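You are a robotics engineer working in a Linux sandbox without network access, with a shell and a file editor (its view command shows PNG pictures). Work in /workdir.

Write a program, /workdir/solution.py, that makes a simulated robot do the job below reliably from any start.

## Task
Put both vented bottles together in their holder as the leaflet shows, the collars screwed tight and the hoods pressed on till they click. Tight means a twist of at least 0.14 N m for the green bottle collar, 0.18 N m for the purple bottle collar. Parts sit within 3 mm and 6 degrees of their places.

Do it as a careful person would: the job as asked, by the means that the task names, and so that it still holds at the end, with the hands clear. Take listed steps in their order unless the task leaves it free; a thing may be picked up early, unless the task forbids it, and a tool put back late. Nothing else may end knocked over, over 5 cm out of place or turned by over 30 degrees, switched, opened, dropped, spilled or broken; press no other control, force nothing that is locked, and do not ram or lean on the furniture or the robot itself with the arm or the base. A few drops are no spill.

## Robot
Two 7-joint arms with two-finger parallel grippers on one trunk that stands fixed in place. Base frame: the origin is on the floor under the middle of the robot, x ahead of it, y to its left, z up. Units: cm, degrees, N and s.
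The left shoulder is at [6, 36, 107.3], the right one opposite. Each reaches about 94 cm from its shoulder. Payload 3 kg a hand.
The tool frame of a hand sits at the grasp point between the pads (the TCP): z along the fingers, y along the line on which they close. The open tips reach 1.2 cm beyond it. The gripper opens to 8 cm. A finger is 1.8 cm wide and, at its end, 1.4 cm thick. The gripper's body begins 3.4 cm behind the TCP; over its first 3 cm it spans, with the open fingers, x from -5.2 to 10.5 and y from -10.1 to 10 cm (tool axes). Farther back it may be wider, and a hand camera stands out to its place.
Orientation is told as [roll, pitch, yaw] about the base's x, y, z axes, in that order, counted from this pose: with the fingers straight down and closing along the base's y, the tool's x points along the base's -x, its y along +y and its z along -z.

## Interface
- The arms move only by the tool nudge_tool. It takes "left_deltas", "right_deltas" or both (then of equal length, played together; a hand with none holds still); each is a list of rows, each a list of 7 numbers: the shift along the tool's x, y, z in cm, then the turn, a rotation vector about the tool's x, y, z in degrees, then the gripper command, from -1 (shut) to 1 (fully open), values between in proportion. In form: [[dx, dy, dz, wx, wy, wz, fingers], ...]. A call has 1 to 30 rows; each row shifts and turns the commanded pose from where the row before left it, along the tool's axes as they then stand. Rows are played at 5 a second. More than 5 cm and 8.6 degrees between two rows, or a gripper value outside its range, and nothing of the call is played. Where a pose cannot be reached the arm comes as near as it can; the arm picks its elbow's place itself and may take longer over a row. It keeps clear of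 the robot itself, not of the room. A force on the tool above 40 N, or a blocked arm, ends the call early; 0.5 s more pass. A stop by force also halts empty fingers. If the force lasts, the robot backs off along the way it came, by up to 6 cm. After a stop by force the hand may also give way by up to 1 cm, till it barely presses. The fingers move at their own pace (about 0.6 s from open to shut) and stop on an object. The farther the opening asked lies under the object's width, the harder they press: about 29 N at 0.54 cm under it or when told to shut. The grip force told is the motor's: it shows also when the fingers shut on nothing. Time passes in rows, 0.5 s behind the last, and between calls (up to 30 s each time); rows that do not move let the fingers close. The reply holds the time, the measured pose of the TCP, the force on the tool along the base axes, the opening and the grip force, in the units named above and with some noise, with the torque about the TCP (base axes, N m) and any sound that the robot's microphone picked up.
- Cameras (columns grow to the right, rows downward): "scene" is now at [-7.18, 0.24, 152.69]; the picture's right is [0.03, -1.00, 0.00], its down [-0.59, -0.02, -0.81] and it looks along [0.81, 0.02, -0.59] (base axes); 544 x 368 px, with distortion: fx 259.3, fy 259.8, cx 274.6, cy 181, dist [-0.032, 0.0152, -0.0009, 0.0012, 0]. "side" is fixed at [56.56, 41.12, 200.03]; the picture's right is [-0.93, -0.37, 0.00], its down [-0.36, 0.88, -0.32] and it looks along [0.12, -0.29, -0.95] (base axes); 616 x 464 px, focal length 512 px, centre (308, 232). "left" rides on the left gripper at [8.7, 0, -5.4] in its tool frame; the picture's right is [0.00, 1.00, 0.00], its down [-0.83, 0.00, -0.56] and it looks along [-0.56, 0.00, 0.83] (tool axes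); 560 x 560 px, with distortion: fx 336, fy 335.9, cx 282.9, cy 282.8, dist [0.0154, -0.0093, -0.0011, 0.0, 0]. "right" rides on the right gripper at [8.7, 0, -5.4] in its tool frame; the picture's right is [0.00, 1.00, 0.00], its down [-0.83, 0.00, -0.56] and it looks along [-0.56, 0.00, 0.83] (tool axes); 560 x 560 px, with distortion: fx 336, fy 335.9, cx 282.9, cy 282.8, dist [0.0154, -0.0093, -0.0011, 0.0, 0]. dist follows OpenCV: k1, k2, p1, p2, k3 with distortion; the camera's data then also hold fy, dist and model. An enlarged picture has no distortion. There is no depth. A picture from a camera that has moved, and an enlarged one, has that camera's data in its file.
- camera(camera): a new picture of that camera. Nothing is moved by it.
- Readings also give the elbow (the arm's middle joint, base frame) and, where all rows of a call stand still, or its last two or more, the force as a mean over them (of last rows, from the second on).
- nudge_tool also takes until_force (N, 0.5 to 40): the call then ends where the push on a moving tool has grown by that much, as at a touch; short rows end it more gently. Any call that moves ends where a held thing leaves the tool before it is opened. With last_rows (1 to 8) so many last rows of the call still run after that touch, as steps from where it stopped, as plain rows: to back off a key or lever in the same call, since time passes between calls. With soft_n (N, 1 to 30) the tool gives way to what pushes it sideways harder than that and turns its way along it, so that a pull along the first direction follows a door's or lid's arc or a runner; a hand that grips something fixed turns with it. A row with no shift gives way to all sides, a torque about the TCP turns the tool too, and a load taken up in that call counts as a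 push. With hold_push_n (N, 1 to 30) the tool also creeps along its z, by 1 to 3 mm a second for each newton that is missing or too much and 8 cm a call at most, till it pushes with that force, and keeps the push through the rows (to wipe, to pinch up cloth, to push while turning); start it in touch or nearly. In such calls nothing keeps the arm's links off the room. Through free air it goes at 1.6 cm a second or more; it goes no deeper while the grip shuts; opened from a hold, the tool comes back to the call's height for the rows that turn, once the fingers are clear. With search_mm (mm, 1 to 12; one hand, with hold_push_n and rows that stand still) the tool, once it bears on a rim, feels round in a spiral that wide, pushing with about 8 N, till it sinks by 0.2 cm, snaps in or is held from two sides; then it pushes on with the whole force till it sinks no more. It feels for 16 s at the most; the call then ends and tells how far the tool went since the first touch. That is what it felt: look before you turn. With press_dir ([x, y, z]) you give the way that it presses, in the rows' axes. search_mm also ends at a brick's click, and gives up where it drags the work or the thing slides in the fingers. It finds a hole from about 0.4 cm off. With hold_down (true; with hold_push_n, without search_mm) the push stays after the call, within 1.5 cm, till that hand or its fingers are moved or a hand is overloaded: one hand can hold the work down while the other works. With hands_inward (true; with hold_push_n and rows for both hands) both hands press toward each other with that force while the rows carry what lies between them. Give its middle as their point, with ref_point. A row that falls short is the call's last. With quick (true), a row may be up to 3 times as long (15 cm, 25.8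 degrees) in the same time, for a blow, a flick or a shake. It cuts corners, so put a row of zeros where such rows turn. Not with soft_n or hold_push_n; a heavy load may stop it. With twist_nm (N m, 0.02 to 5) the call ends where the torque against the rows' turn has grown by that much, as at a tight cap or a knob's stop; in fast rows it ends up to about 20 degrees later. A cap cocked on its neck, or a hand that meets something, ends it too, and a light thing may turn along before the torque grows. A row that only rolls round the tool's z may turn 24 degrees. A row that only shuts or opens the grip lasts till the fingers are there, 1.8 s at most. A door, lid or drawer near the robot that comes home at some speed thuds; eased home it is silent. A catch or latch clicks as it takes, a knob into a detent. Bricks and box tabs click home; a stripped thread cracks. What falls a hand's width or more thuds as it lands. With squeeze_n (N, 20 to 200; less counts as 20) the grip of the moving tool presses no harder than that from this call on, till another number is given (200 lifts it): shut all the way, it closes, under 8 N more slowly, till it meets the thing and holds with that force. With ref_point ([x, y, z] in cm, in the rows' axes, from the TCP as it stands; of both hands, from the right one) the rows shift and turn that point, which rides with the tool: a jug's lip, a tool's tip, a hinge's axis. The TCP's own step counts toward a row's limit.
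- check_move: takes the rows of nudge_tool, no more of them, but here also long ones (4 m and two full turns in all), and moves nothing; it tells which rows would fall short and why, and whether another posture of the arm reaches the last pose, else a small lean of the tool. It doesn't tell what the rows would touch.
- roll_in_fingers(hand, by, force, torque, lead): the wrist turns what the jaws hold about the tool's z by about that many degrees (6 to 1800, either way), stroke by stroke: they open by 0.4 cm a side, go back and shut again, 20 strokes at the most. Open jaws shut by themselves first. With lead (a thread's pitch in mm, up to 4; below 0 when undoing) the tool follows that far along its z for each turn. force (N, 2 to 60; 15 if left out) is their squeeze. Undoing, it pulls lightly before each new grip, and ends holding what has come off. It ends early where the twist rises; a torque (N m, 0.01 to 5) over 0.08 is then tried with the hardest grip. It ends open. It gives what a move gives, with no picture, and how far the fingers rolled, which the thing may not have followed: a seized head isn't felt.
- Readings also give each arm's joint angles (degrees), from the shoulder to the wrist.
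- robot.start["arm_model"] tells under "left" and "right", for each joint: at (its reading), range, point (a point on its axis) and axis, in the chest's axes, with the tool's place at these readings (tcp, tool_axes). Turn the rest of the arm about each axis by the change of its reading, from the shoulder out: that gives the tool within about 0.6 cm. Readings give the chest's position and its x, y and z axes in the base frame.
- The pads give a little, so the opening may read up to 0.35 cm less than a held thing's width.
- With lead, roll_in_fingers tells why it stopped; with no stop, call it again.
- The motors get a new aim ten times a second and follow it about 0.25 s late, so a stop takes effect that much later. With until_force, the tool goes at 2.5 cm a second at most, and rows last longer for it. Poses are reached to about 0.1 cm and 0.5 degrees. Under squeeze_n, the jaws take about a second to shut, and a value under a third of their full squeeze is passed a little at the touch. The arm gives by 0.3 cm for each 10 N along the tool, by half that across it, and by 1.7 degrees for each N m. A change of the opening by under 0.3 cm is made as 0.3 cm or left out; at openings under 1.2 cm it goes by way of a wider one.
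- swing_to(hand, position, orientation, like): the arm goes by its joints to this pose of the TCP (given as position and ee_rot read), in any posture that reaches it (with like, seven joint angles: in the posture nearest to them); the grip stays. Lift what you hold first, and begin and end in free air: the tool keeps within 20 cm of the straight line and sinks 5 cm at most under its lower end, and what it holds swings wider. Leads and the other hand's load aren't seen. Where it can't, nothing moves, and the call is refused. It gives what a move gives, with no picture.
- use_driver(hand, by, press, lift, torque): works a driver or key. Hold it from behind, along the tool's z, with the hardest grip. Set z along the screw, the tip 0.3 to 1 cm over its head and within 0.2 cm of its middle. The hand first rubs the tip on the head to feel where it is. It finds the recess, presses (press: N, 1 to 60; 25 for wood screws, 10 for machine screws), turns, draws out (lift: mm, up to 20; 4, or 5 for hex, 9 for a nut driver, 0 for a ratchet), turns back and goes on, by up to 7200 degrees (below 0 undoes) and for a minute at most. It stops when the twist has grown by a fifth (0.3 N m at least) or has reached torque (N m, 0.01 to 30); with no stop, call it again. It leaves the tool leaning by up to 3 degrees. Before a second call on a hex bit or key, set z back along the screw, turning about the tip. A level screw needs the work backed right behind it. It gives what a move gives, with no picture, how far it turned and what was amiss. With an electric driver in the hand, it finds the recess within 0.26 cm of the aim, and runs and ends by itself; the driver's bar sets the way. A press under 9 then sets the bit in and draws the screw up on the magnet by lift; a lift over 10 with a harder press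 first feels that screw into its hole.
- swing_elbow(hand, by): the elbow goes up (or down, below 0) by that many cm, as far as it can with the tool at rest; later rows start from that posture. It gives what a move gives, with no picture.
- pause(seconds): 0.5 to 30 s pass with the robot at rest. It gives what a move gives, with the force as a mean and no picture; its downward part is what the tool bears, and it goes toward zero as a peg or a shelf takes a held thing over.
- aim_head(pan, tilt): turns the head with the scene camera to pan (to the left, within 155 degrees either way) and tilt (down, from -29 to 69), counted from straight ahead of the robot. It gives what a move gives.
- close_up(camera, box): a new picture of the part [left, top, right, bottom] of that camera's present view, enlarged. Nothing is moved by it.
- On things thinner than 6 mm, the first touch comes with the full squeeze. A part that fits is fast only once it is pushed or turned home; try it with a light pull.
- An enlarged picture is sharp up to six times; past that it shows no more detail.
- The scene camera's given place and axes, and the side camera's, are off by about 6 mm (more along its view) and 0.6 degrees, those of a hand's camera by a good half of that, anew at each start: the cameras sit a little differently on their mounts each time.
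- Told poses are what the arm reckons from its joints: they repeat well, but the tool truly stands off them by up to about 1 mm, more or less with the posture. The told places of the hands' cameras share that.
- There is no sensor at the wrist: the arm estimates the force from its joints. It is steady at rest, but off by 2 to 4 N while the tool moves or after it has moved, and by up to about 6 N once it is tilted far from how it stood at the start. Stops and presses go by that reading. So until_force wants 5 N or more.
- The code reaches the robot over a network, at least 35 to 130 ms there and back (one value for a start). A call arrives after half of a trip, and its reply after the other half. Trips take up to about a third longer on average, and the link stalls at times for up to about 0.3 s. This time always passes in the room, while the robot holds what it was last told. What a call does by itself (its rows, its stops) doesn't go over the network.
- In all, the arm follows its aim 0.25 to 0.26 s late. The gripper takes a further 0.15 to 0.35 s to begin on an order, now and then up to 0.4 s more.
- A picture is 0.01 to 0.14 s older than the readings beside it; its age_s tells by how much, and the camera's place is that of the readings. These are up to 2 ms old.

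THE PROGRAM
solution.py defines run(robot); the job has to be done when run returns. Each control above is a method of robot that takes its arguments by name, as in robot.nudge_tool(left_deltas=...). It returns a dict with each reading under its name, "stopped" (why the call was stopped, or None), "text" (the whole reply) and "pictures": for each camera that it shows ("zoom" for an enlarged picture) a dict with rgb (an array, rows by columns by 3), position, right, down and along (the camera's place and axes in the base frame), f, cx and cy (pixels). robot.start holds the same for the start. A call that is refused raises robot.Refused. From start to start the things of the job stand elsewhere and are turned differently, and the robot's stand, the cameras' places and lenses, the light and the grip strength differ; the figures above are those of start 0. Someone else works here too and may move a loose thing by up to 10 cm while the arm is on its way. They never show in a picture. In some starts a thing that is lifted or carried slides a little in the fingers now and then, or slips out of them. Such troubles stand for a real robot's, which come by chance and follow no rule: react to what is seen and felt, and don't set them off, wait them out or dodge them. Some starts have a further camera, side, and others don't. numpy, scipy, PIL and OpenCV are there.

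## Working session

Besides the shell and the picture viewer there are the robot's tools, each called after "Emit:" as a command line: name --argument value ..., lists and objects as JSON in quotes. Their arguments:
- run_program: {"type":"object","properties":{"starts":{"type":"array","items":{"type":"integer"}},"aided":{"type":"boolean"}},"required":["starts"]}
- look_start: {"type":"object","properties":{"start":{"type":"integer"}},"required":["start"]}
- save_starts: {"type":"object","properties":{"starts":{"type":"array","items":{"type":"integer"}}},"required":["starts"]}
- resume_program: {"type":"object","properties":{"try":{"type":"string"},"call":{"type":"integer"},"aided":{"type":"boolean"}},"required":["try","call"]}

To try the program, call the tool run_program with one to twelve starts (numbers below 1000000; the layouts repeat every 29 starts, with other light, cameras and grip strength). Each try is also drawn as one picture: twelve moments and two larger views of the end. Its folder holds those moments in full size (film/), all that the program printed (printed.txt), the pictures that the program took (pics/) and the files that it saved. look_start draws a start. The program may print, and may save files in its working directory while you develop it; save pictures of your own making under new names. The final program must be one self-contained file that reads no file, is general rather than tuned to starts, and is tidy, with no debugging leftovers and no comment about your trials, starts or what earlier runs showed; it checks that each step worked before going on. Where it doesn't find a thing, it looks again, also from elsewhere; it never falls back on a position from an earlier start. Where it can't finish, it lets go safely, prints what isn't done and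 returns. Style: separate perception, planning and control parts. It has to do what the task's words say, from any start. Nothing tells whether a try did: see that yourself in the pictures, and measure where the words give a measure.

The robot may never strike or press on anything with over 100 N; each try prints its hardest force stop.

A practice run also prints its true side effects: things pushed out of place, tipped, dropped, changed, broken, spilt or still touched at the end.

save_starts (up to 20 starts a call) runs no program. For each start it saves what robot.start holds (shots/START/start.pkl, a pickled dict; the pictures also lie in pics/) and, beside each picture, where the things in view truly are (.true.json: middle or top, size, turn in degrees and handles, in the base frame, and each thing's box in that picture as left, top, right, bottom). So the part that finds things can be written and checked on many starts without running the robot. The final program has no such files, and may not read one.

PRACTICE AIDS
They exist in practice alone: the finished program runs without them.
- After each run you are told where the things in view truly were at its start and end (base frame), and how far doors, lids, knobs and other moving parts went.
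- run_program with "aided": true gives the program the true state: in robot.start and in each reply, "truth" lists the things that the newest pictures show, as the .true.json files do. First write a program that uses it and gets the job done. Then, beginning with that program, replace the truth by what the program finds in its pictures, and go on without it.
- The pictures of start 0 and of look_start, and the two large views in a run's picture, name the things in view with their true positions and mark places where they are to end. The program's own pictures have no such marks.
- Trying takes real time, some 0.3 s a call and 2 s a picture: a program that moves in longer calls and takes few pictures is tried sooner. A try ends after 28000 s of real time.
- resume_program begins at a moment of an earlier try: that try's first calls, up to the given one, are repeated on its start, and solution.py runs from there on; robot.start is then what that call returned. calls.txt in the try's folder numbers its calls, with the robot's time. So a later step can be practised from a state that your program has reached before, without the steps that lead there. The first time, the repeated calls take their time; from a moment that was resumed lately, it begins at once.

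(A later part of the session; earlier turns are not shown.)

```bash
cd /workdir; cat src/c_see.py | tail -n +421
```

```text
def best_fit(guesses, views, shifts, slack, others=(), grip=None, keep=2):
    """Slides each guess to its paint, fits the best few by their edges; returns the winner and its quality."""
    slid = sorted((best_shift(guess, views, shifts, others) for guess in guesses), key=second, reverse=True)
    fits = [fitted(body, views, slack, others, grip) for body, score in slid[:keep] if score > 0.12]
    return max(fits, key=second, default=(None, 0.0))


def refit(body, view, shifts, slack, others=(), grip=None, rivals=()):
    """Fits a body where it is expected and, unless that is sure, among the shifts and rivals too."""
    best = fitted(body, [view], slack, others, grip)
    if best[1] < SURE:
        found = best_fit([body, *rivals], [view], shifts, slack, others, grip, keep=4)
        if found[1] > best[1] + 0.02:
            return found
    return best


def calibrate(bodies, views, others=()):
    """Fits the views' camera mount and the bodies together; returns how far they rose in common."""
    fit = Fit(bodies, views, [FLAT if body.shape is HOLDER else STANDING for body in bodies], others, calibrate=True)
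    for body in bodies:
        around = [b for b in (*bodies, *others) if b is not body]
        for view in views:
            alone, quality = best_fit([body], [view], grid(2.4, 2.4, 0, step=0.2), STANDING, around)
            if quality > GOOD:
                outline = Outline(alone, view, around)
                outline.find_edges(1.5)
                outline.body = body
                fit.outlines.append(outline)
    for tolerance in (30, 10, 4, 2):
        fit.step(tolerance)
    return fit.run((2.5, 1.5, 1.5))


class World:
    """Where everything was last seen, and the ways to see it again."""

    def __init__(self):
        self.counter = COUNTER
        self.kits = make_kits()
        self.parts = [part for kit in self.kits for part in kit.parts]
        self.holder = None

    @property
    def racks(self):
        return [kit.rack for kit in self.kits if kit.rack is not None]

    def bodies(self, *left_out):
        known = [self.holder, *self.racks, *(part.body for part in self.parts)]
        return [body for body in known if body is not None and body not in left_out]

    def next_part(self):
        """The first part in the leaflet's order that is not done."""
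        return next((part for step in zip(*(kit.parts for kit in self.kits)) for part in step if not part.done), None)

    def stack(self, kit):
        """The bodies that have been put together in a kit's cup."""
        return [part.body for part in kit.parts if part.placed]

    def top(self, *left_out):
        """The height of the tallest thing."""
        return max([self.counter + 14] + [body.at(body.shape.height)[2] for body in self.bodies(*left_out)])

    def floor(self, place):
        """The height of the surface under a place."""
        return self.counter + RACK_FLOOR * any(rack.beyond(place) < 0 for rack in self.racks)

    def seat(self, part):
        """The part's body as it should stand when set in its place."""
        if part.kind == "bottle":
            return Body(part.shape, self.holder.world(part.kit.cup))
        bottle = part.kit.bottle.body
        return Body(part.shape, bottle.at(part.seat - SCREWED_DOWN * min(part.turned / THREAD, 1)), bottle.axes)

    def find_standing(self, part, views):
        """Looks for a loose upright part everywhere in the views."""
        best = (None, 0.0)
        rise = VENT_ON_POST if part.kind == "vent" else RACK_FLOOR
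        shape, others = part.shape, self.bodies(part.body)
        for spot in paint_spots(shape.paint, views, self.counter + rise + shape.mark[0], shape.mark[1]):
            on_rack = part.kind == "vent" or part.kit.rack is None
            guess = Body(shape, [*spot[:2], self.counter + rise if on_rack else self.floor(spot)])
            body, quality = best_fit([guess], views, grid(3.5, 3.5, 0, step=0.25), STANDING, others)
            if quality > best[1] and body.place[0] < WORK_AREA[0][1]:
                best = (body, quality)
        return best

    def rested(self, body):
        """The body raised or lowered till it just touches the surface under it."""
        return shifted(body, (self.floor(body.middle) - body.hull()[:, 2].min()) * UP)

    def landings(self, part, views):
        """Sets of guesses at how a dropped part has come to rest, each with the shifts to try."""
        shape, seat = part.held_shape, self.seat(part)
        spots = paint_spots(shape.paint, views, self.counter + shape.radius, shape.mark[1])
        for spot in (spot for spot in spots if any(body.beyond(spot) < 10 for body in (self.holder, *self.racks))):
            for tilt in FALLEN[part.kind]:
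                guesses = [Body(shape, spot - shape.mark[0] * axes[:, 2], axes) for axes in tipped(tilt, 8)]
                yield [self.rested(guess) for guess in guesses], grid(2.0, 2.0, 0, step=0.25)
        askew = [seat.swung(axes, seat.middle) for tilt in (20, 45) for axes in tipped(tilt, 45)]
        yield [seat, *askew], grid(1.5, 1.5, 1.5, step=0.25) + 1.25 * UP

    def find_fallen(self, part, views):
        """Looks for a part that has been dropped, and notes it if that fits clearly better than what was found before."""
        others = self.bodies(part.body)
        least = GOOD if part.body is None else part.sureness + 0.1
        for guesses, shifts in self.landings(part, views):
            body, quality = best_fit(guesses, views, shifts, TUMBLED, others, keep=4)
            if quality > least:
                quality *= min(sum(Outline(body, view, others).share_in_view for view in views) / 1.4, 1)
            if quality > least:
                part.body, part.sureness, least = body, quality, quality

    def find_loose(self, views):
        """Notes the loose parts that the views show well; returns them."""
        found = []
        for part in sorted(self.parts, key=lambda part: part.kind in ("bottle", "vent")):
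            body, quality = (None, 0.0) if part.placed else self.find_standing(part, views)
            if quality > (GOOD if part.body is None else min(part.sureness, SURE)):
                part.body, part.sureness = body, quality
                found.append(part)
        return found

    def find_holder(self, views):
        """Looks for the holder everywhere in the views; what stands in it moves along."""
        stacks = [body for kit in self.kits for body in self.stack(kit)]
        others = self.bodies(self.holder, *stacks)
        best = (None, 0.0)
        for spot in paint_spots(HOLDER.paint, views, self.counter + HOLDER.mark[0], HOLDER.mark[1], count=2):
            clearest = sorted(views, key=lambda view: -view.shows(view.project(spot + grid(8, 8, 0, step=4))).mean())[:2]
            guesses = [Body(HOLDER, [*spot[:2], self.counter], yawed(a)) for a in range(0, 180, 10)]
            body, _ = best_fit(guesses, clearest, grid(4, 4, 0, step=0.4), FLAT, others, keep=1)
            for end in (0, 180) if body else ():
                guesses = [Body(HOLDER, body.place, yawed(end + a) @ body.axes) for a in range(-8, 9, 2)]
                best = max(best, best_fit(guesses, clearest, grid(1.0, 1.0, 0, step=0.2), FLAT, others), key=second)
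        if best[1] > FAINT:
            self.move_holder(best[0])
        return best[1] > FAINT

    def move_holder(self, holder):
        for part in self.parts:
            if part.placed:
                part.body = part.body.carried(self.holder, holder)
        self.holder = holder

    def find_rack(self, kit, views):
        """Finds a kit's rack near where it was or, at first, by turning it about the post that holds the vent."""
        others = self.bodies(kit.rack)
        if kit.rack is not None:
            guesses = [kit.rack.swung(yawed(a), kit.rack.place) for a in range(-20, 21, 5)]
            rack, quality = best_fit(guesses, views[:3], grid(10, 10, 0, step=0.5), FLAT, others)
        elif kit.vent.body is not None:
            post, at = np.array([*kit.vent.body.place[:2], self.counter]), kit.rack_shape.pieces[1].at
            guesses = [Body(kit.rack_shape, post - yawed(a) @ at, yawed(a)) for a in range(0, 360, 5)]
            rack, quality = best_fit(guesses, views[:3], grid(0.8, 0.8, 0, step=0.4), FLAT, others)
        else:
            return
        if quality > (FAINT if kit.rack is None else GOOD):
            kit.rack = rack

    def see_again(self, part, view):
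        """Refits a resting part near where it was; tells whether it is there."""
        slack = TUMBLED if part.body.toppled else RESTING
        body, quality = refit(part.body, view, grid(1.5, 1.5, 0, step=0.15), slack, self.bodies(part.body))
        if quality > GOOD:
            part.body = body
        return quality > GOOD

    def see_held(self, part, view):
        """Refits a part in the fingers, where it may have slid or swung; tells whether it is there."""
        tool, opening = view.hand
        across, axis = tool.axes[:, 1], part.body.axis
        grip = Body(None, tool.world(PAD), np.column_stack([unit(np.cross(across, axis)), across, axis]))
        expected = part.body.reshaped(part.held_shape, across, SQUASH.get(part.kind, opening / part.width))
        rivals = [expected.swung(turned(np.radians(a) * across), grip.place) for a in (-32, -24, -16, -8, 8, 16, 24, 32)]
        shifts = grid(0.3, 0, 2.0, step=0.1) @ grip.axes.T
        body, quality = refit(expected, view, shifts, IN_HAND, grip=grip, rivals=rivals)
        if quality > GOOD:
            part.body = body.reshaped(part.held_shape)
        return quality > GOOD

    def see_holder(self, view, least=FAINT):
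        """Refits the holder near where it was; tells whether it is there."""
        rivals = [self.holder.swung(yawed(a), self.holder.place) for a in (-6, -4, -2, 2, 4, 6)]
        holder, quality = refit(self.holder, view, grid(1.2, 1.2, 0, step=0.2), FLAT, self.bodies(self.holder), rivals=rivals)
        if quality > least:
            self.move_holder(holder)
        return quality > least

    def see_stack(self, kit, view):
        """Refits a bottle in its cup together with the parts on it; tells whether it is there."""
        old = kit.bottle.body
        bottle, quality = refit(old, view, grid(1.2, 1.2, 0, step=0.15), IN_CUP, self.bodies(old))
        if quality <= FAINT:
            return False
        for part in kit.parts:
            if part.placed:
                part.body = part.body.carried(old, bottle)
        return True

    def see_collar(self, collar, view):
        """Refits a collar on its bottle and moves the whole stack sideways with it; tells whether it is there."""
        body, quality = refit(collar.body, view, grid(0.8, 0.8, 0.4, step=0.1), SET_ON, self.bodies(collar.body))
        if quality > FAINT:
            shift = (body.middle - collar.body.middle) * [1, 1, 0]
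            for part in collar.kit.parts:
                if part.placed:
                    part.body = Body(part.shape, part.body.place + shift, part.body.axes)
        return quality > FAINT

    def see_seat(self, part, view):
        """Refits what a part is set on; tells whether that is there."""
        return self.see_holder(view) if part.kind == "bottle" else self.see_stack(part.kit, view)

    def see_seated(self, part, view, least=FAINT):
        """Tells whether a part is on its stack, and notes whether it sits there as it should."""
        self.see_seat(part, view)
        seat, others = self.seat(part), self.bodies(part.body)
        rivals = [part.body.reshaped(part.shape)] if self.is_near_seat(part) else []
        body, quality = refit(seat, view, grid(0.3, 0.3, 1.0, step=0.1), SET_ON, others, rivals=rivals)
        if quality <= least:
            return False
        part.body = body
        part.placed = self.sits(part)
        return True

    def sits(self, part):
        """Whether a part was last seen in its place; one that has sat there is given twice the benefit of doubt."""
        seat = self.seat(part)
        off = (part.body.middle - seat.middle) @ seat.axes
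        misses = np.array([np.hypot(*off[:2]), max(off[2], -off[2] / 2), angle_between(part.body.axis, seat.axis)])
        return bool(np.all(misses < np.multiply(SEATED[part.kind], 1 + part.placed)))

    def square_up(self, kit):
        """Takes a stack to stand true in its cup."""
        for part in kit.parts:
            if part.placed:
                part.body = self.seat(part)

    def is_near_seat(self, part):
        return part.body is not None and np.linalg.norm(part.body.place - self.seat(part).place) < 3
```

```bash
cd /workdir; cat src/d_plan.py
```

```text
# ----------------------------------------------------------------------------
# Planning
# ----------------------------------------------------------------------------

FINGERS_DOWN = np.diag([-1.0, 1.0, -1.0])
CAMERA = np.array([8.7, 0.0, -5.4])
CAMERA_SIGHT = np.array([-0.56, 0.0, 0.83])
YAWS = np.arange(-85, 101, 5)
LEANS = (5, 10, 15, 20, 25, 30, 35)
LOW_LEANS = np.arange(-55, 36, 5)
WRIST_ROLLS = (-200, 112)
LOWEST_GRIP = 1.62
TURNING_LEANS = (0, 3, 5, 7, 9, 10, 12, 15, 20)
LIFTS = (0.0, 2.2, 3.8)
DRAWS = (0.0, 1.0, 2.0, 3.0, 4.0)
HANDY_YAW = 103
MOST_TURN = 22
ROOM = 1.1
FINGERTIP = np.array([0.7, 0.0, 1.2])
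FINGER_BOXES = [((-0.9, 0.9), (0, 1.4), (-0.8, 1.2)), ((-1.1, 1.1), (0.5, 2.8), (-3.4, -1.8))]
HAND_BOXES = [((-1.9, 1.9), (-10.1, 10.1), (-4.4, -3.4)), ((-3.2, 3.2), (-10.2, 10.2), (-9.0, -5.5)),
              ((-5.2, -3.0), (-1.5, 1.5), (-8.2, -4.6)), ((3.0, 9.6), (-1.4, 1.4), (-7.5, -4.8)),
              ((9.6, 10.7), (-1.4, 1.4), (-7.5, -6.6)), ((-4.5, 4.5), (-3.0, 3.0), (-17.0, -10.0))]

Screwing = namedtuple("Screwing", "steady held turner axes angle lift")


def attitude(yaw, lean):
    """Tool axes with the fingers leaning outward by lean, in the direction yaw."""
    return Rotation.from_euler("yz", [-lean, yaw], degrees=True).as_matrix() @ FINGERS_DOWN


def tool_at(pad, axes):
    """The tool's pose with the middle of its pads at a point."""
    return Body(None, pad - axes @ PAD, axes)


def heading(pose):
    """The level direction in which a leaning hand points."""
    return unit(np.cross(pose.axes[:, 1], UP))


def slant(pose, body):
    """The lean that a hand at this pose would have if the body that it holds stood upright."""
    x, _, z = body.axis @ pose.axes
    return float(np.degrees(np.arctan2(-x, -z)))


def goes_straight_in(pose, body):
    """Whether a body held at this pose can be set in its place without a new grip."""
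    return 0 < slant(pose, body) < LEANS[-1] + 3


def wrist_roll(arm, pose):
    """How far the hand is turned outward from the arm's own direction, counted between the wrist's stops."""
    return (arm.sign * (bearing(heading(pose)) - bearing(pose.place - arm.shoulder)) + 225) % 360 - 225


def unwound(arm, first, last):
    """The way between two poses on which the wrist keeps off its stops."""
    rolls = [wrist_roll(arm, pose) for pose in (first, last)]
    place = (first.place + last.place) / 2
    halfway = Body(None, place, attitude(bearing(place - arm.shoulder) + arm.sign * np.mean(rolls), 0))
    return [first, halfway, last] if np.ptp(rolls) > 150 else [first, last]


def backed(pose, distance):
    return shifted(pose, -distance * heading(pose))


def beside(bottle, height, axes):
    """The pose at which the fingertips just reach round a bottle at this height."""
    return backed(Body(None, [*bottle.at(height - bottle.place[2])[:2], height], axes), 0.8)


def stepped(poses, step):
    """The straight ways between poses, cut into steps of at most this length and 8 degrees."""
    way = [poses[0]]
    for first, last in pairwise(poses):
        shift, turn = last.place - first.place, Rotation.from_matrix(first.axes.T @ last.axes).as_rotvec()
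        count = int(max(np.linalg.norm(shift) / step, np.degrees(np.linalg.norm(turn)) / 8)) + 1
        way += [Body(None, first.place + share * shift, first.axes @ turned(share * turn))
                for share in np.arange(1, count + 1) / count]
    return way


def rows_along(poses):
    """The shifts and turns, in the tool's axes, that lead from each pose to the next."""
    return [[*((last.place - first.place) @ first.axes),
             *Rotation.from_matrix(first.axes.T @ last.axes).as_rotvec(degrees=True)] for first, last in pairwise(poses)]


def way_back(way, pose, goal):
    """The way back out from a pose on a way in to a goal."""
    gone = np.linalg.norm(pose.place - goal.place)
    return [passed for passed in way[:0:-1] if np.linalg.norm(passed.place - goal.place) > gone] + [way[0]]


def raised_to(pose, height):
    return shifted(pose, max(height - pose.place[2], 0) * UP)


def box_points(x, y, z, step=1.2):
    """Points over a box."""
    axes = [np.linspace(low, high, 2 + int((high - low) / step)) for low, high in (x, y, z)]
    points = np.stack(np.meshgrid(*axes), -1).reshape(-1, 3)
    return points[np.any((points == points.min(0)) | (points == points.max(0)), 1)]


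def hand_boxes(opening):
    """The boxes that hold the fingers and the rest of the hand, as ranges along the tool's axes."""
    fingers = [(x, tuple(sorted(side * (opening / 2 + edge) for edge in y)), z)
               for x, y, z in FINGER_BOXES for side in (1, -1)]
    return fingers + HAND_BOXES


def hand_points(opening):
    """Points over the hand, in tool axes."""
    return np.vstack([box_points(*box, step=1.8 if box[2][0] < -4 else 0.8) for box in hand_boxes(opening)])


def hand_distances(points, pose, opening):
    """How far points lie from a hand at this pose."""
    local = pose.local(points)
    ranges = np.array(hand_boxes(opening))
    return np.min([np.linalg.norm(local - np.clip(local, *box.T), axis=-1) for box in ranges], 0)


def outside(sideways, above):
    """Distance from a solid, given the distances beyond its side and above its top."""
    return np.hypot(np.maximum(sideways, 0), np.maximum(above, 0)) + np.minimum(np.maximum(sideways, above), 0)


def distances(points, body):
    """How far points lie from a body."""
    local = body.local(points)
    found = []
    for piece in body.shape.pieces:
        if isinstance(piece, Plate):
            beyond = piece.beyond(local)
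            found += [outside(np.abs(beyond + 0.25) - 0.3, local[..., 2] - piece.height + 0.1),
                      outside(beyond, local[..., 2] - RACK_FLOOR)]
        else:
            q = local - piece.at
            found.append(outside(np.hypot(q[..., 0], q[..., 1]) - np.interp(q[..., 2], piece.levels, piece.girths),
                                 np.maximum(q[..., 2] - piece.height, -q[..., 2])))
    return np.min(found, 0)


def spare_reach(shoulder, pose):
    """How much farther the arm could stretch at this pose of the tool."""
    way = pose.place - 20.7 * pose.axis - shoulder
    along = way @ pose.axis
    return 71.9 - np.hypot(along, np.linalg.norm(way - along * pose.axis) - 8.8)


def in_reach(shoulder, pose):
    """The pose, with the fingers leaning away from the shoulder as far as the reach asks."""
    pivot = unit(np.cross(pose.place - shoulder, UP))
    for lean in range(0, 31, 2):
        leaning = pose.swung(turned(np.radians(lean) * pivot), pose.place)
        if spare_reach(shoulder, leaning) > 0.7:
            break
    return leaning


class Planner:
    """Chooses attitudes of the hand that are in reach and clear of the things in the world."""

    def __init__(self, world):
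        self.world = world

    def resting_pose(self, arm):
        return Body(None, [48, 38 * arm.sign, self.world.counter + 27], attitude(0, 15))

    def room(self, points, obstacles):
        """For each set of points, how far it keeps from the counter and the obstacles."""
        return np.min([points[..., 2] - self.world.counter] + [distances(points, body) for body in obstacles], (0, 2))

    def merits(self, arm, poses, opening, obstacles, rise=0.0):
        """How good each pose is, if the hand has to rise this far from it; it can't be used where this is below 0."""
        world = self.world
        points = np.array([pose.world(hand_points(opening)) for pose in poses])
        height, room = points[..., 2] - world.counter, self.room(points, obstacles)
        behind = np.zeros(len(poses))
        for rack in world.racks:
            local = rack.local(points)
            past = np.where(np.abs(local[..., 0]) < 20, local[..., 1] - 8.5 - height / 2.5, -1)
            behind = np.maximum(behind, past.max(1))
        reach = np.array([spare_reach(arm.shoulder, shifted(pose, rise * UP)) for pose in poses])
        roll = np.array([wrist_roll(arm, pose) for pose in poses])
        comfort = np.minimum(room, 0.5) * 4 + np.minimum(room, 2.0) + np.minimum(reach, 3.0) / 2 - np.abs(roll) / 100
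        usable = (room > 0.1) & (reach > 0.7) & (roll > WRIST_ROLLS[0]) & (roll < WRIST_ROLLS[1])
        return np.where(usable, np.maximum(comfort + 3 - behind, 0.01), -1.0)

    def grips(self, arm, part, body, lean, touched):
        """For every yaw, the pose that holds a part standing as body does, and its merit."""
        tip = swing(UP, body.axis)
        poses = [tool_at(body.at(part.hold), tip @ attitude(yaw, lean)) for yaw in YAWS]
        return poses, self.merits(arm, poses, part.width + ROOM, self.world.bodies(*touched), part.clear + 1.0)

    def pick(self, arms, part):
        """The arm and the pose with which to take a part, such that it can also be set in its place."""
        world, best = self.world, (0.0, None, None)
        under = world.stack(part.kit) if world.is_near_seat(part) else []
        for arm in arms:
            for lean in LEANS:
                poses, at_pick = self.grips(arm, part, part.body, lean, [part.body, *under])
                _, at_seat = self.grips(arm, part, world.seat(part), lean, [part.body, *world.stack(part.kit)])
                if min(at_pick.max(), at_seat.max()) > 0:
                    merit = at_pick.max() + at_seat.max() - abs(lean - 20) / 25
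                    merit += 3 * (arm.shoulder[1] * (part.body.place[1] - world.holder.place[1]) > 0)
                    best = max(best, (merit, arm, poses[at_pick.argmax()]), key=first_of)
        if best[1] is None:
            raise Trouble(f"no hand can take the {part.name}")
        return best[1:]

    def put(self, arm, part, goal, touched):
        """The pose that brings a held part to stand as goal does."""
        upright = swing(part.body.axis, goal.axis) @ arm.pose.axes
        facing = bearing(-upright[:, 0])
        poses = [self.bring(arm.pose, part, goal, turned(np.radians(yaw - facing) * goal.axis) @ upright) for yaw in YAWS]
        merits = self.merits(arm, poses, part.width + ROOM, self.world.bodies(part.body, *touched), part.clear)
        if merits.max() < 0:
            raise Trouble(f"the {part.name} can't be set down as it is held")
        return poses[merits.argmax()]

    @staticmethod
    def bring(tool, part, goal, axes):
        """The pose near these axes that brings a held part to stand as goal does."""
        turn = axes @ tool.axes.T
        turn = swing(turn @ part.body.axis, goal.axis) @ turn
        return Body(None, goal.place + turn @ (tool.place - part.body.place), turn @ tool.axes)

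    def low_grip(self, point, axes):
        """The pose with these axes that grips at a point, or as near as keeps the fingertips off the surface."""
        return raised_to(tool_at(point, axes), self.world.floor(point) + LOWEST_GRIP)

    def fallen_grips(self, arms, part):
        """The ways, with their merits, to take a fallen part; the more nearly from its top the better."""
        body, hull = part.body, part.body.hull()
        turns = [turned(np.radians(roll) * body.axis) @ attitude(bearing(body.axis) + flip, lean)
                 for roll in range(0, 360, 15) for flip in (0, 180) for lean in LOW_LEANS]
        for arm, (hold, width) in product(arms, part.grips):
            poses = [self.low_grip(body.at(hold), axes) for axes in turns if axes[2, 2] < -0.5 and abs(axes[2, 1]) < 0.3]
            for pose, merit in zip(poses, self.merits(arm, poses, width + ROOM, self.world.bodies(body), 3.0)):
                if merit > 0 and hand_distances(hull, pose, width + 0.3).min() > 0:
                    least_tilt = np.abs(slant(pose, body) - LOW_LEANS).min()
                    saving = np.interp(least_tilt, (0, 30, 36, 95, 125), (7, 4, 0, 0, -6)) + 4 * goes_straight_in(pose, body)
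                    yield merit + (saving if hold == part.grips[0][0] else 0), arm, pose, (hold, width)

    def rack_poses(self, arm, part, lean):
        """The poses with this lean at which a held part just touches a free place on the arm's rack, and its body there."""
        world = self.world
        racks = [rack for rack in world.racks if rack.place[1] * arm.sign > 0]
        for spot in (spot for rack in racks for spot in rack.world(grid(7.5, 5, 0, step=2.5))):
            for yaw in range(0, 360, 20):
                pose = tool_at(spot, attitude(yaw, lean))
                body = part.body.carried(arm.pose, pose)
                rested = world.rested(body)
                if self.room((rested.hull() + 0.6 * UP)[None], world.bodies(part.body))[0] > 0.4:
                    yield raised_to(shifted(pose, rested.place - body.place), world.floor(spot) + LOWEST_GRIP), rested

    def lay_downs(self, arm, part):
        """The poses, with their merits, at which a fallen part is let go: upright, or else lying handier to take."""
        others, hold = self.world.bodies(part.body), part.grips[0][0]
        tilts = np.abs(slant(arm.pose, part.body) - LOW_LEANS)
        goals = (0, FALLEN[part.kind][0]) if tilts.min() < RIGHTS_ITSELF[part.kind] else FALLEN[part.kind][:1]
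        for goal in goals:
            for pose, body in self.rack_poses(arm, part, LOW_LEANS[np.abs(tilts - goal).argmin()]):
                again = self.low_grip(body.at(hold), attitude(bearing(body.axis), -50) if goal else attitude(0, 20))
                now, then = self.merits(arm, [pose, again], part.width + ROOM, others, 3.0)
                apart = min(np.linalg.norm((other.middle - body.middle)[:2]) for other in others if other.shape.radius < 4)
                if now > 0:
                    yield now + then + min(apart, 9) / 2 - goal / 10, arm, pose

    def turning_grips(self, arm, collar, lean, lift):
        """For every yaw, the pose that holds a collar on its raised bottle, and its merit."""
        kit = collar.kit
        poses = [tool_at(kit.turning_point() + lift * UP, attitude(yaw, lean)) for yaw in YAWS]
        return poses, self.merits(arm, poses, collar.width + ROOM, self.world.bodies(*self.world.stack(kit)), max(2.2 - lift, 0))

    @staticmethod
    def best_stroke(poses, merits):
        """Of the clockwise strokes through these poses, the best one's merit, first pose and angle."""
        best = (0.0, None, 0)
        for first in np.flatnonzero(merits > 0):
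            for last in range(max(first - 16, 0), first - 2):
                angle = YAWS[first] - YAWS[last]
                worst = merits[last:first + 1].min()
                if worst > 0 and worst + np.log(angle) > best[0]:
                    best = (worst + np.log(angle), poses[first], angle)
        return best

    def steadying_grips(self, arm, kit, lift):
        """The poses, with their merits, that hold a kit's raised bottle from the front."""
        bottle, stack, grips = kit.bottle.body, self.world.stack(kit), []
        obstacles = self.world.bodies(*stack) + [shifted(body, lift * UP) for body in stack]
        opening = 2 * (bottle.shape.radius + ROOM)
        height = self.world.counter + min(CUP_FLOOR + lift + bottle.shape.height - 2.9, 9.7)
        for yaw in range(-45, 66, 5):
            if arm.sign * (yaw - bearing(bottle.place - arm.shoulder)) > 57:
                continue
            for lean in (74, 69, 65):
                pose = beside(bottle, height, attitude(yaw, lean))
                merit = self.merits(arm, [backed(pose, back) for back in (0, 3, 6, 9)], opening, obstacles).min()
                if merit > 0:
                    grips.append((merit, pose))
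                    break
        return grips

    def ways_in(self, arm, held, opening):
        """The clear ways by which a level hand comes from its resting pose to just before this one."""
        near, hand = shifted(backed(held, 9), 0.7 * UP), hand_points(opening)
        for length, aside in ((18, 40), (18, 60), (18, 20), (18, 0), (12, 60)):
            outer = shifted(near, length * yawed(-aside * arm.sign) @ [-1, 0, 0.05])
            way = [self.resting_pose(arm), outer, near]
            points = np.array([pose.world(hand) for pose in stepped(way, 2.5)])
            if self.room(points, self.world.bodies()).min() > 0.3:
                yield [*way, backed(held, 5)]

    def screwings(self, arms, collar, lift, failed=()):
        """The new ways, with their merits, in which one hand steadies a bottle while the other turns its collar."""
        kit, hand = collar.kit, hand_points(collar.width + ROOM)
        for steady, turner in (arms, arms[::-1]):
            shunned = [heading(plan.held) for plan in failed if plan.steady is steady and plan.lift == lift]
            holds = [(merit, held) for merit, held in self.steadying_grips(steady, kit, lift)
                     if all(angle_between(heading(held), way) > 7 for way in shunned)]
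            for lean in TURNING_LEANS:
                poses, merits = self.turning_grips(turner, collar, lean, lift)
                points = np.array([pose.world(hand) for pose in poses])[merits > 0]
                for held_merit, held in holds if len(points) else ():
                    room = np.zeros(len(poses))
                    room[merits > 0] = hand_distances(points, held, 2 * kit.bottle.shape.radius).min(1)
                    merit, first, angle = self.best_stroke(poses, (room > 0.5) * (merits + 3 * np.minimum(room, 1.2)))
                    if merit > 0:
                        yield merit + held_merit, Screwing(steady, held, turner, first.axes, angle, lift)

    def screwing(self, arms, collar, failed):
        """The best way to tighten a collar; its bottle is raised in the cup only if the hands have no room otherwise."""
        for lift in LIFTS:
            if options := list(self.screwings(arms, collar, lift, failed)):
                return max(options, key=first_of)[1]
        if failed:
            return failed[0]
        raise Trouble(f"the hands have no room to tighten the {collar.name}")

    def leaves_room(self, arms, holder):
        """Whether, with the holder there or a little farther off, the short bottle could be tightened as it stands."""
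        future = World()
        future.counter, future.holder = self.world.counter, shifted(holder, 0.6 * AHEAD)
        while not (part := future.next_part()).placed:
            part.body, part.placed = future.seat(part), True
        return any(Planner(future).screwings(arms, part, 0.0))

    def holder_place(self, arms):
        """Where the holder should stand: where it is, or drawn a little nearer with its narrow cup leading."""
        holder, others = self.world.holder, self.world.bodies(self.world.holder)
        yaw = bearing(holder.axes[:, 0])
        axes = yawed(np.clip(np.sign(yaw) * HANDY_YAW - yaw, -MOST_TURN, MOST_TURN)) @ holder.axes
        rim = HOLDER.pieces[0].hulls()[0]
        nearer = [Body(HOLDER, holder.place - draw * AHEAD, axes) for draw in DRAWS]
        places = [holder] + [place for place in nearer if all(distances(place.world(rim), body).min() > 0.6 for body in others)]
        return next((place for place in places if self.leaves_room(arms, place)), places[-1])

    def cup_grip(self, arms, goal):
        """The arm and the pose with which to take the holder by its narrow cup and set it as goal stands."""
        holder, options = self.world.holder, []
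        obstacles = self.world.bodies()
        for arm in arms:
            for lean in LEANS:
                poses = [tool_at(holder.world(CUP_HOLD), attitude(yaw, lean)) for yaw in YAWS]
                at_goal = [pose.carried(holder, goal) for pose in poses]
                merits = np.minimum(self.merits(arm, poses, CUP_WIDTH + ROOM, obstacles, 4.0),
                                    self.merits(arm, at_goal, CUP_WIDTH + ROOM, self.world.bodies(holder), 4.0))
                if merits.max() > 0:
                    options.append((merits.max() - abs(lean - 15) / 25 + arm.working, arm, poses[merits.argmax()]))
        if not options:
            raise Trouble("no hand can take the holder")
        return max(options, key=first_of)[1:]

    def pressing(self, arms, hood):
        """The arm and the pose at which its shut fingertips touch the top of a hood."""
        top, options = hood.body.at(hood.shape.height), []
        obstacles = self.world.bodies(*self.world.stack(hood.kit))
        for arm in arms:
            for lean in LEANS:
                poses = [Body(None, top - axes @ FINGERTIP, axes) for axes in (attitude(yaw, lean) for yaw in YAWS)]
                merits = self.merits(arm, [shifted(pose, -UP) for pose in poses], 0.0, obstacles)
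                if merits.max() > 0:
                    options.append((merits.max() - lean / 15 + 2 * arm.working, arm, poses[merits.argmax()]))
        if not options:
            raise Trouble(f"no hand can press the {hood.name}")
        return max(options, key=first_of)[1:]

    def viewpoint(self, arm, target, yaw, lean, distance, lowest):
        """A pose in reach, no lower than lowest, from which the hand's camera faces a point."""
        for more in range(0, 40, 5):
            axes = attitude(yaw, lean + more)
            sight = axes @ CAMERA_SIGHT
            place = target - distance * sight - axes @ CAMERA
            pose = raised_to(Body(None, place, axes), lowest)
            if spare_reach(arm.shoulder, pose) > 1.5:
                return pose
        raise Trouble("a place to look from is out of reach")
```

```bash
cd /workdir; head -330 src/e_act.py
```

```text
# ----------------------------------------------------------------------------
# Control
# ----------------------------------------------------------------------------

MOST_TRIES = 8
LONGEST_THREAD = 900
TEAT_SQUASH = 0.895
GENTLE, FIRM = 22, 40


def proves(twists, least, noise):
    """Whether the latest of these noisy readings show a twist of at least this much."""
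    return any(np.mean(twists[-count:]) > least + noise / count ** 0.5 for count in range(1, len(twists) + 1))


class Link:
    """The robot's latest readings and the clicks that it has heard."""

    def __init__(self, robot):
        self.robot, self.readings, self.clicks = robot, robot.start, 0

    def nudge(self, **arguments):
        try:
            self.readings = self.robot.nudge_tool(**arguments)
        except self.robot.Refused as refusal:
            raise Trouble(f"a move was refused: {refusal}") from refusal
        self.clicks += any(line.startswith("heard") and "snap" in line for line in self.readings["text"].splitlines())
        return self.readings


class Arm:
    """One arm with its gripper and camera."""

    def __init__(self, link, side):
        self.link, self.side = link, side
        self.sign = 1 if side == "left" else -1
        start = link.readings
        self.mount = Mount(start["pictures"][side])
        chest = np.array(start["chest axes"], float).T
        self.shoulder = np.array(start["chest position"]) + chest @ start["arm_model"][side]["point"][0]
        self.fingers = 1.0
        self.load = None
        self.working = self.calibrated = False

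    def reading(self, name):
        return np.array(self.link.readings[f"{self.side}_{name}"], float)

    @property
    def pose(self):
        axes = Rotation.from_euler("xyz", self.reading("ee_rot"), degrees=True).as_matrix() @ FINGERS_DOWN
        return Body(None, self.reading("position"), axes)

    @property
    def opening(self):
        return float(self.reading("grip_width"))

    def play(self, rows, **options):
        """Plays rows of shift and turn with the fingers as they are; returns why it stopped, if it did."""
        before = self.pose
        rows = [[*map(float, row), self.fingers] for row in rows]
        reply = self.link.nudge(**{f"{self.side}_deltas": rows}, **options)
        if self.load is not None:
            self.load.body = self.load.body.carried(before, self.pose)
        if "out of reach" in reply["text"]:
            raise Trouble("a pose was out of reach")
        return reply["stopped"]

    def can_follow(self, poses):
        """Whether the arm can go through the poses, with the other arm where it is."""
        rows = [[*map(float, row), self.fingers] for row in rows_along([self.pose, *poses])]
        return "fall short" not in self.link.robot.check_move(**{f"{self.side}_deltas": rows})["text"]

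    def move(self, *poses, step=4.0, **options):
        """Goes through the poses in straight lines, leaning on the way as its reach asks; returns why it stopped."""
        way = [self.pose, *(in_reach(self.shoulder, pose) for pose in poses[:-1]), poses[-1]]
        rows = rows_along(stepped(way, step))
        for first in range(0, len(rows), 30):
            stopped = self.play(rows[first:first + 30], **options)
            if stopped:
                return stopped
        return None

    def go(self, *poses, within=0.3, **options):
        """Goes through the poses and ends within this distance of the last."""
        goal = poses[-1]
        for _ in range(5):
            stopped = self.move(*poses, **options)
            self.check_load()
            if stopped and "held thing" not in stopped:
                raise Trouble(f"the {self.side} hand met something")
            now = self.pose
            askew = Rotation.from_matrix(now.axes.T @ goal.axes).magnitude()
            if max(np.linalg.norm(now.place - goal.place), 8 * askew) < within:
                return
            poses = [raised_to(goal, now.place[2]), goal] if stopped else [goal]
        if np.linalg.norm(now.place - goal.place) > within + 0.3:
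            raise Trouble(f"the {self.side} hand does not get there")

    def rest(self):
        self.play(np.zeros((2, 6)))

    def holds(self, part):
        return self.reading("gripper_force") > 0.9 and 0.5 * part.width < self.opening < part.width + 0.4

    def check_load(self):
        part = self.load
        if part is not None and not self.holds(part):
            self.rest()
            if not self.holds(part):
                self.load = None
                raise Trouble(f"the {part.name} slipped out of the fingers")

    def open_to(self, width, **options):
        self.fingers = float(np.clip(width / 4 - 1, -1, 1))
        self.play(np.zeros((1, 6)), **options)

    def pinch(self, width):
        """Shuts the fingers on a soft thing to this width and waits till they hold it steadily."""
        self.open_to(width, squeeze_n=200)
        calm = 0
        for _ in range(12):
            self.rest()
            calm = calm + 1 if abs(self.opening - width) < 0.15 and self.reading("gripper_force") < 8 else 0
            if calm == 2:
                return
        raise Trouble(f"the {self.side} fingers do not come to rest")

    def turn(self, angle, sink=0.0, **options):
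        """Turns clockwise about the upright through the pads while sinking; returns by how much it turned."""
        first, count = self.pose, int(angle / 5) + 1
        down = -UP @ first.axes / count
        self.play([[*(down * sink), *(down * angle)]] * count + [np.zeros(6)] * 2, ref_point=PAD.tolist(), **options)
        return bearing(heading(first)) - bearing(heading(self.pose))

    def twist(self, point):
        """The torque on the tool about the upright through a point."""
        lever = (self.pose.place - point) / 100
        return self.reading("ft_torque")[2] + np.cross(lever, self.reading("wrist_force"))[2]

    def look(self):
        picture = self.link.robot.camera(camera=self.side)["pictures"][self.side]
        return View(picture, self.mount, (self.pose, self.opening))


class Job:
    """Carries out the leaflet's steps."""

    def __init__(self, robot):
        self.world = World()
        self.planner = Planner(self.world)
        self.link = Link(robot)
        self.arms = [Arm(self.link, "left"), Arm(self.link, "right")]
        self.holder_tries = 2

    # Getting about

    def travel_height(self, arm):
        """The tool's height at which it and its load pass over everything."""
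        if arm.load is None:
            return self.world.top() + 2.8
        hangs = np.linalg.norm(arm.pose.place - arm.load.body.place)
        return self.world.top(arm.load.body) + 2.0 + max(hangs, 1.3)

    def way_over(self, arm, pose):
        """The way up and over everything to a pose, or to above it if it is low."""
        height = self.travel_height(arm)
        return unwound(arm, raised_to(arm.pose, height), in_reach(arm.shoulder, raised_to(pose, height)))

    def pass_over(self, arm, pose, **options):
        arm.go(*self.way_over(arm, pose), **options)

    def make_way(self, arm):
        for other in self.arms:
            if other is not arm and other.working:
                self.park(other)

    def travel(self, arm, pose, **options):
        """Passes over to a pose once the other arm has made way."""
        self.make_way(arm)
        arm.working = True
        self.pass_over(arm, pose, **options)

    def best_followed(self, options, complaint):
        """Of options that begin with a merit, an arm and a pose, the best that the arm's joints can follow."""
        for _, arm, pose, *more in sorted(options, key=first_of, reverse=True)[:40]:
            self.make_way(arm)
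            if arm.can_follow([*self.way_over(arm, pose), pose]):
                return arm, pose, *more
        raise Trouble(complaint)

    def park(self, arm):
        self.pass_over(arm, self.planner.resting_pose(arm), within=1.0)
        arm.working = False

    def look_from(self, arm, target, yaw, lean, distance):
        pose = self.planner.viewpoint(arm, np.array(target, float), yaw, lean, distance, self.travel_height(arm))
        self.travel(arm, pose, within=0.2)
        return arm.look()

    # Finding things

    def survey(self, arm):
        """Finds the things on one side, and how that hand's camera sits."""
        world = self.world
        for y in (24, 34, 14):
            views = [self.look_from(arm, (73, y * arm.sign, world.counter + 5), 0, 0, 34)]
            near = [part for part in world.find_loose(views) if part.body.place[1] * arm.sign > 0]
            marks = [part.body for part in near if part.kind in ("teat", "collar", "hood")]
            if len(marks) > 1:
                break
        else:
            raise Trouble(f"too few parts show on the {arm.side}")
        middle = np.mean([body.place for body in marks], 0) + 4 * UP
        for yaw, lean in ((-55, 5), (-15, 28), (45, 15), (10, -12)):
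            views.append(self.look_from(arm, middle, yaw * arm.sign, lean, 31))
        world.counter += calibrate(marks, views, world.bodies(*marks)).moved[-1]
        arm.calibrated = True
        for part in near:
            part.sureness = GOOD
        for part in world.find_loose(views):
            if part.kind == "vent" and part.body.place[1] * arm.sign > 0:
                world.find_rack(part.kit, views)
        world.find_holder(views)

    def sweep(self, near):
        """Yields pairs of views, taken near a body and then across the counter."""
        first = 0 if near is None else near.place[1]
        for y in (first, *sorted((-36, -12, 12, 36), key=lambda y: abs(y - first))):
            arm = max(self.arms, key=lambda arm: (arm.load is not None, abs(y) < 9 and arm.working, arm.sign * y))
            if arm.sign * y > -15:
                spot = (76, y, self.world.counter + 4)
                yield [self.look_from(arm, spot, yaw * arm.sign, lean, 32) for yaw, lean in ((15, 10), (-25, 5))]

    def find_holder(self):
        """Looks for the holder; returns the views that show it."""
        world = self.world
        for views in self.sweep(world.holder):
            if world.holder is not None and world.see_holder(views[-1], SURE) or world.find_holder(views):
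                return views
        raise Trouble("the holder is not to be found")

    def find_part(self, part):
        """Looks for a loose part till it is sure of it or has looked everywhere, and anew at the things round it."""
        world = self.world
        for views in self.sweep(part.kit.rack):
            world.find_rack(part.kit, views)
            world.find_loose(views)
            world.find_fallen(part, views)
            if part.body is not None and part.sureness > SURE:
                return
        if part.body is None:
            raise Trouble(f"the {part.name} is not to be found")

    def take_stock(self):
        """Sees again where the holder is, what tops each stack and whether the part at work is on one."""
        world = self.world
        at_work, views = world.next_part(), self.find_holder()
        for kit in world.kits:
            world.square_up(kit)
            for part in reversed(kit.parts):
                if part.placed or part is at_work:
                    if any(world.see_seated(part, view, FAINT if part.placed else GOOD) for view in views):
                        break
                    part.mislay()

    # Taking and setting down

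    def take(self, part):
        """Grips a part where it stands or lies and lifts it; returns the arm."""
        world, planner = self.world, self.planner
        if part.body.toppled:
            options = planner.fallen_grips(self.arms, part)
            arm, pose, (part.hold, part.width) = self.best_followed(options, f"no hand can take the {part.name}")
        else:
            arm, pose = planner.pick(self.arms, part)
        back = -0.4 * max(self.travel_height(arm) - pose.place[2] - 8, 0) * unit(-pose.axes[:, 0] * [1, 1, 0])
        arm.fingers = min((part.width + ROOM) / 4 - 1, 1)
        self.travel(arm, shifted(pose, back), within=0.2)
        over = part.body.hull()[:, 2].max() - part.body.at(part.hold)[2] + 2.5
        for lift in (over, 0.0, 0.0):
            old = part.body
            if not world.see_again(part, arm.look()):
                raise Trouble(f"the {part.name} has been moved")
            pose = planner.low_grip(part.body.at(part.hold), pose.axes)
            if np.linalg.norm(part.body.middle - old.middle) > 0.5:
                raise Trouble(f"the {part.name} has shifted")
            if np.linalg.norm(arm.pose.place - pose.place) < 0.12:
                break
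            goal = shifted(pose, lift * UP)
            arm.go(raised_to(goal, arm.pose.place[2]), goal, within=0.1, step=2.0, until_force=10)
        self.grip(arm, part)
        part.home, part.taken = part.body, arm.pose
        part.body = Body(part.held_shape, part.body.place, part.body.axes)
        arm.load = part
        arm.go(shifted(arm.pose, (part.clear + 0.8 if part.kind == "vent" else 2.0) * UP), step=1.5)
        return arm

    def grip(self, arm, part):
        if part.kind == "teat":
            arm.pinch(TEAT_SQUASH * part.width)
        else:
            arm.open_to(0, squeeze_n=60 if part.kind == "collar" else 25)
        if not arm.holds(part):
            raise Trouble(f"the fingers did not shut on the {part.name}")

    def let_go(self, arm, part):
        arm.load = None
        arm.open_to(part.width + ROOM)
        part.body = part.body.reshaped(part.shape)

    def lower(self, arm, pose):
        """Goes straight down to a pose and a little past it till the load bears; returns how far short it ends."""
        for force in (6, 9):
            stopped = arm.move(shifted(pose, -0.25 * UP), step=0.3, until_force=force)
            short = arm.pose.place[2] - pose.place[2]
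            if not stopped or short < 0.3:
                break
        return short

    def set_in(self, arm, part):
        """Carries a held part over its place, lines it up by sight and sets it in."""
        world, planner = self.world, self.planner
        hover = (part.clear + 1.0) * UP
        pose = None
        for _ in range(7):
            if pose is None:
                pose, tried_at = planner.put(arm, part, world.seat(part), world.stack(part.kit)), None
                self.travel(arm, shifted(pose, hover), within=0.2)
            view = arm.look()
            if not world.see_held(part, view):
```

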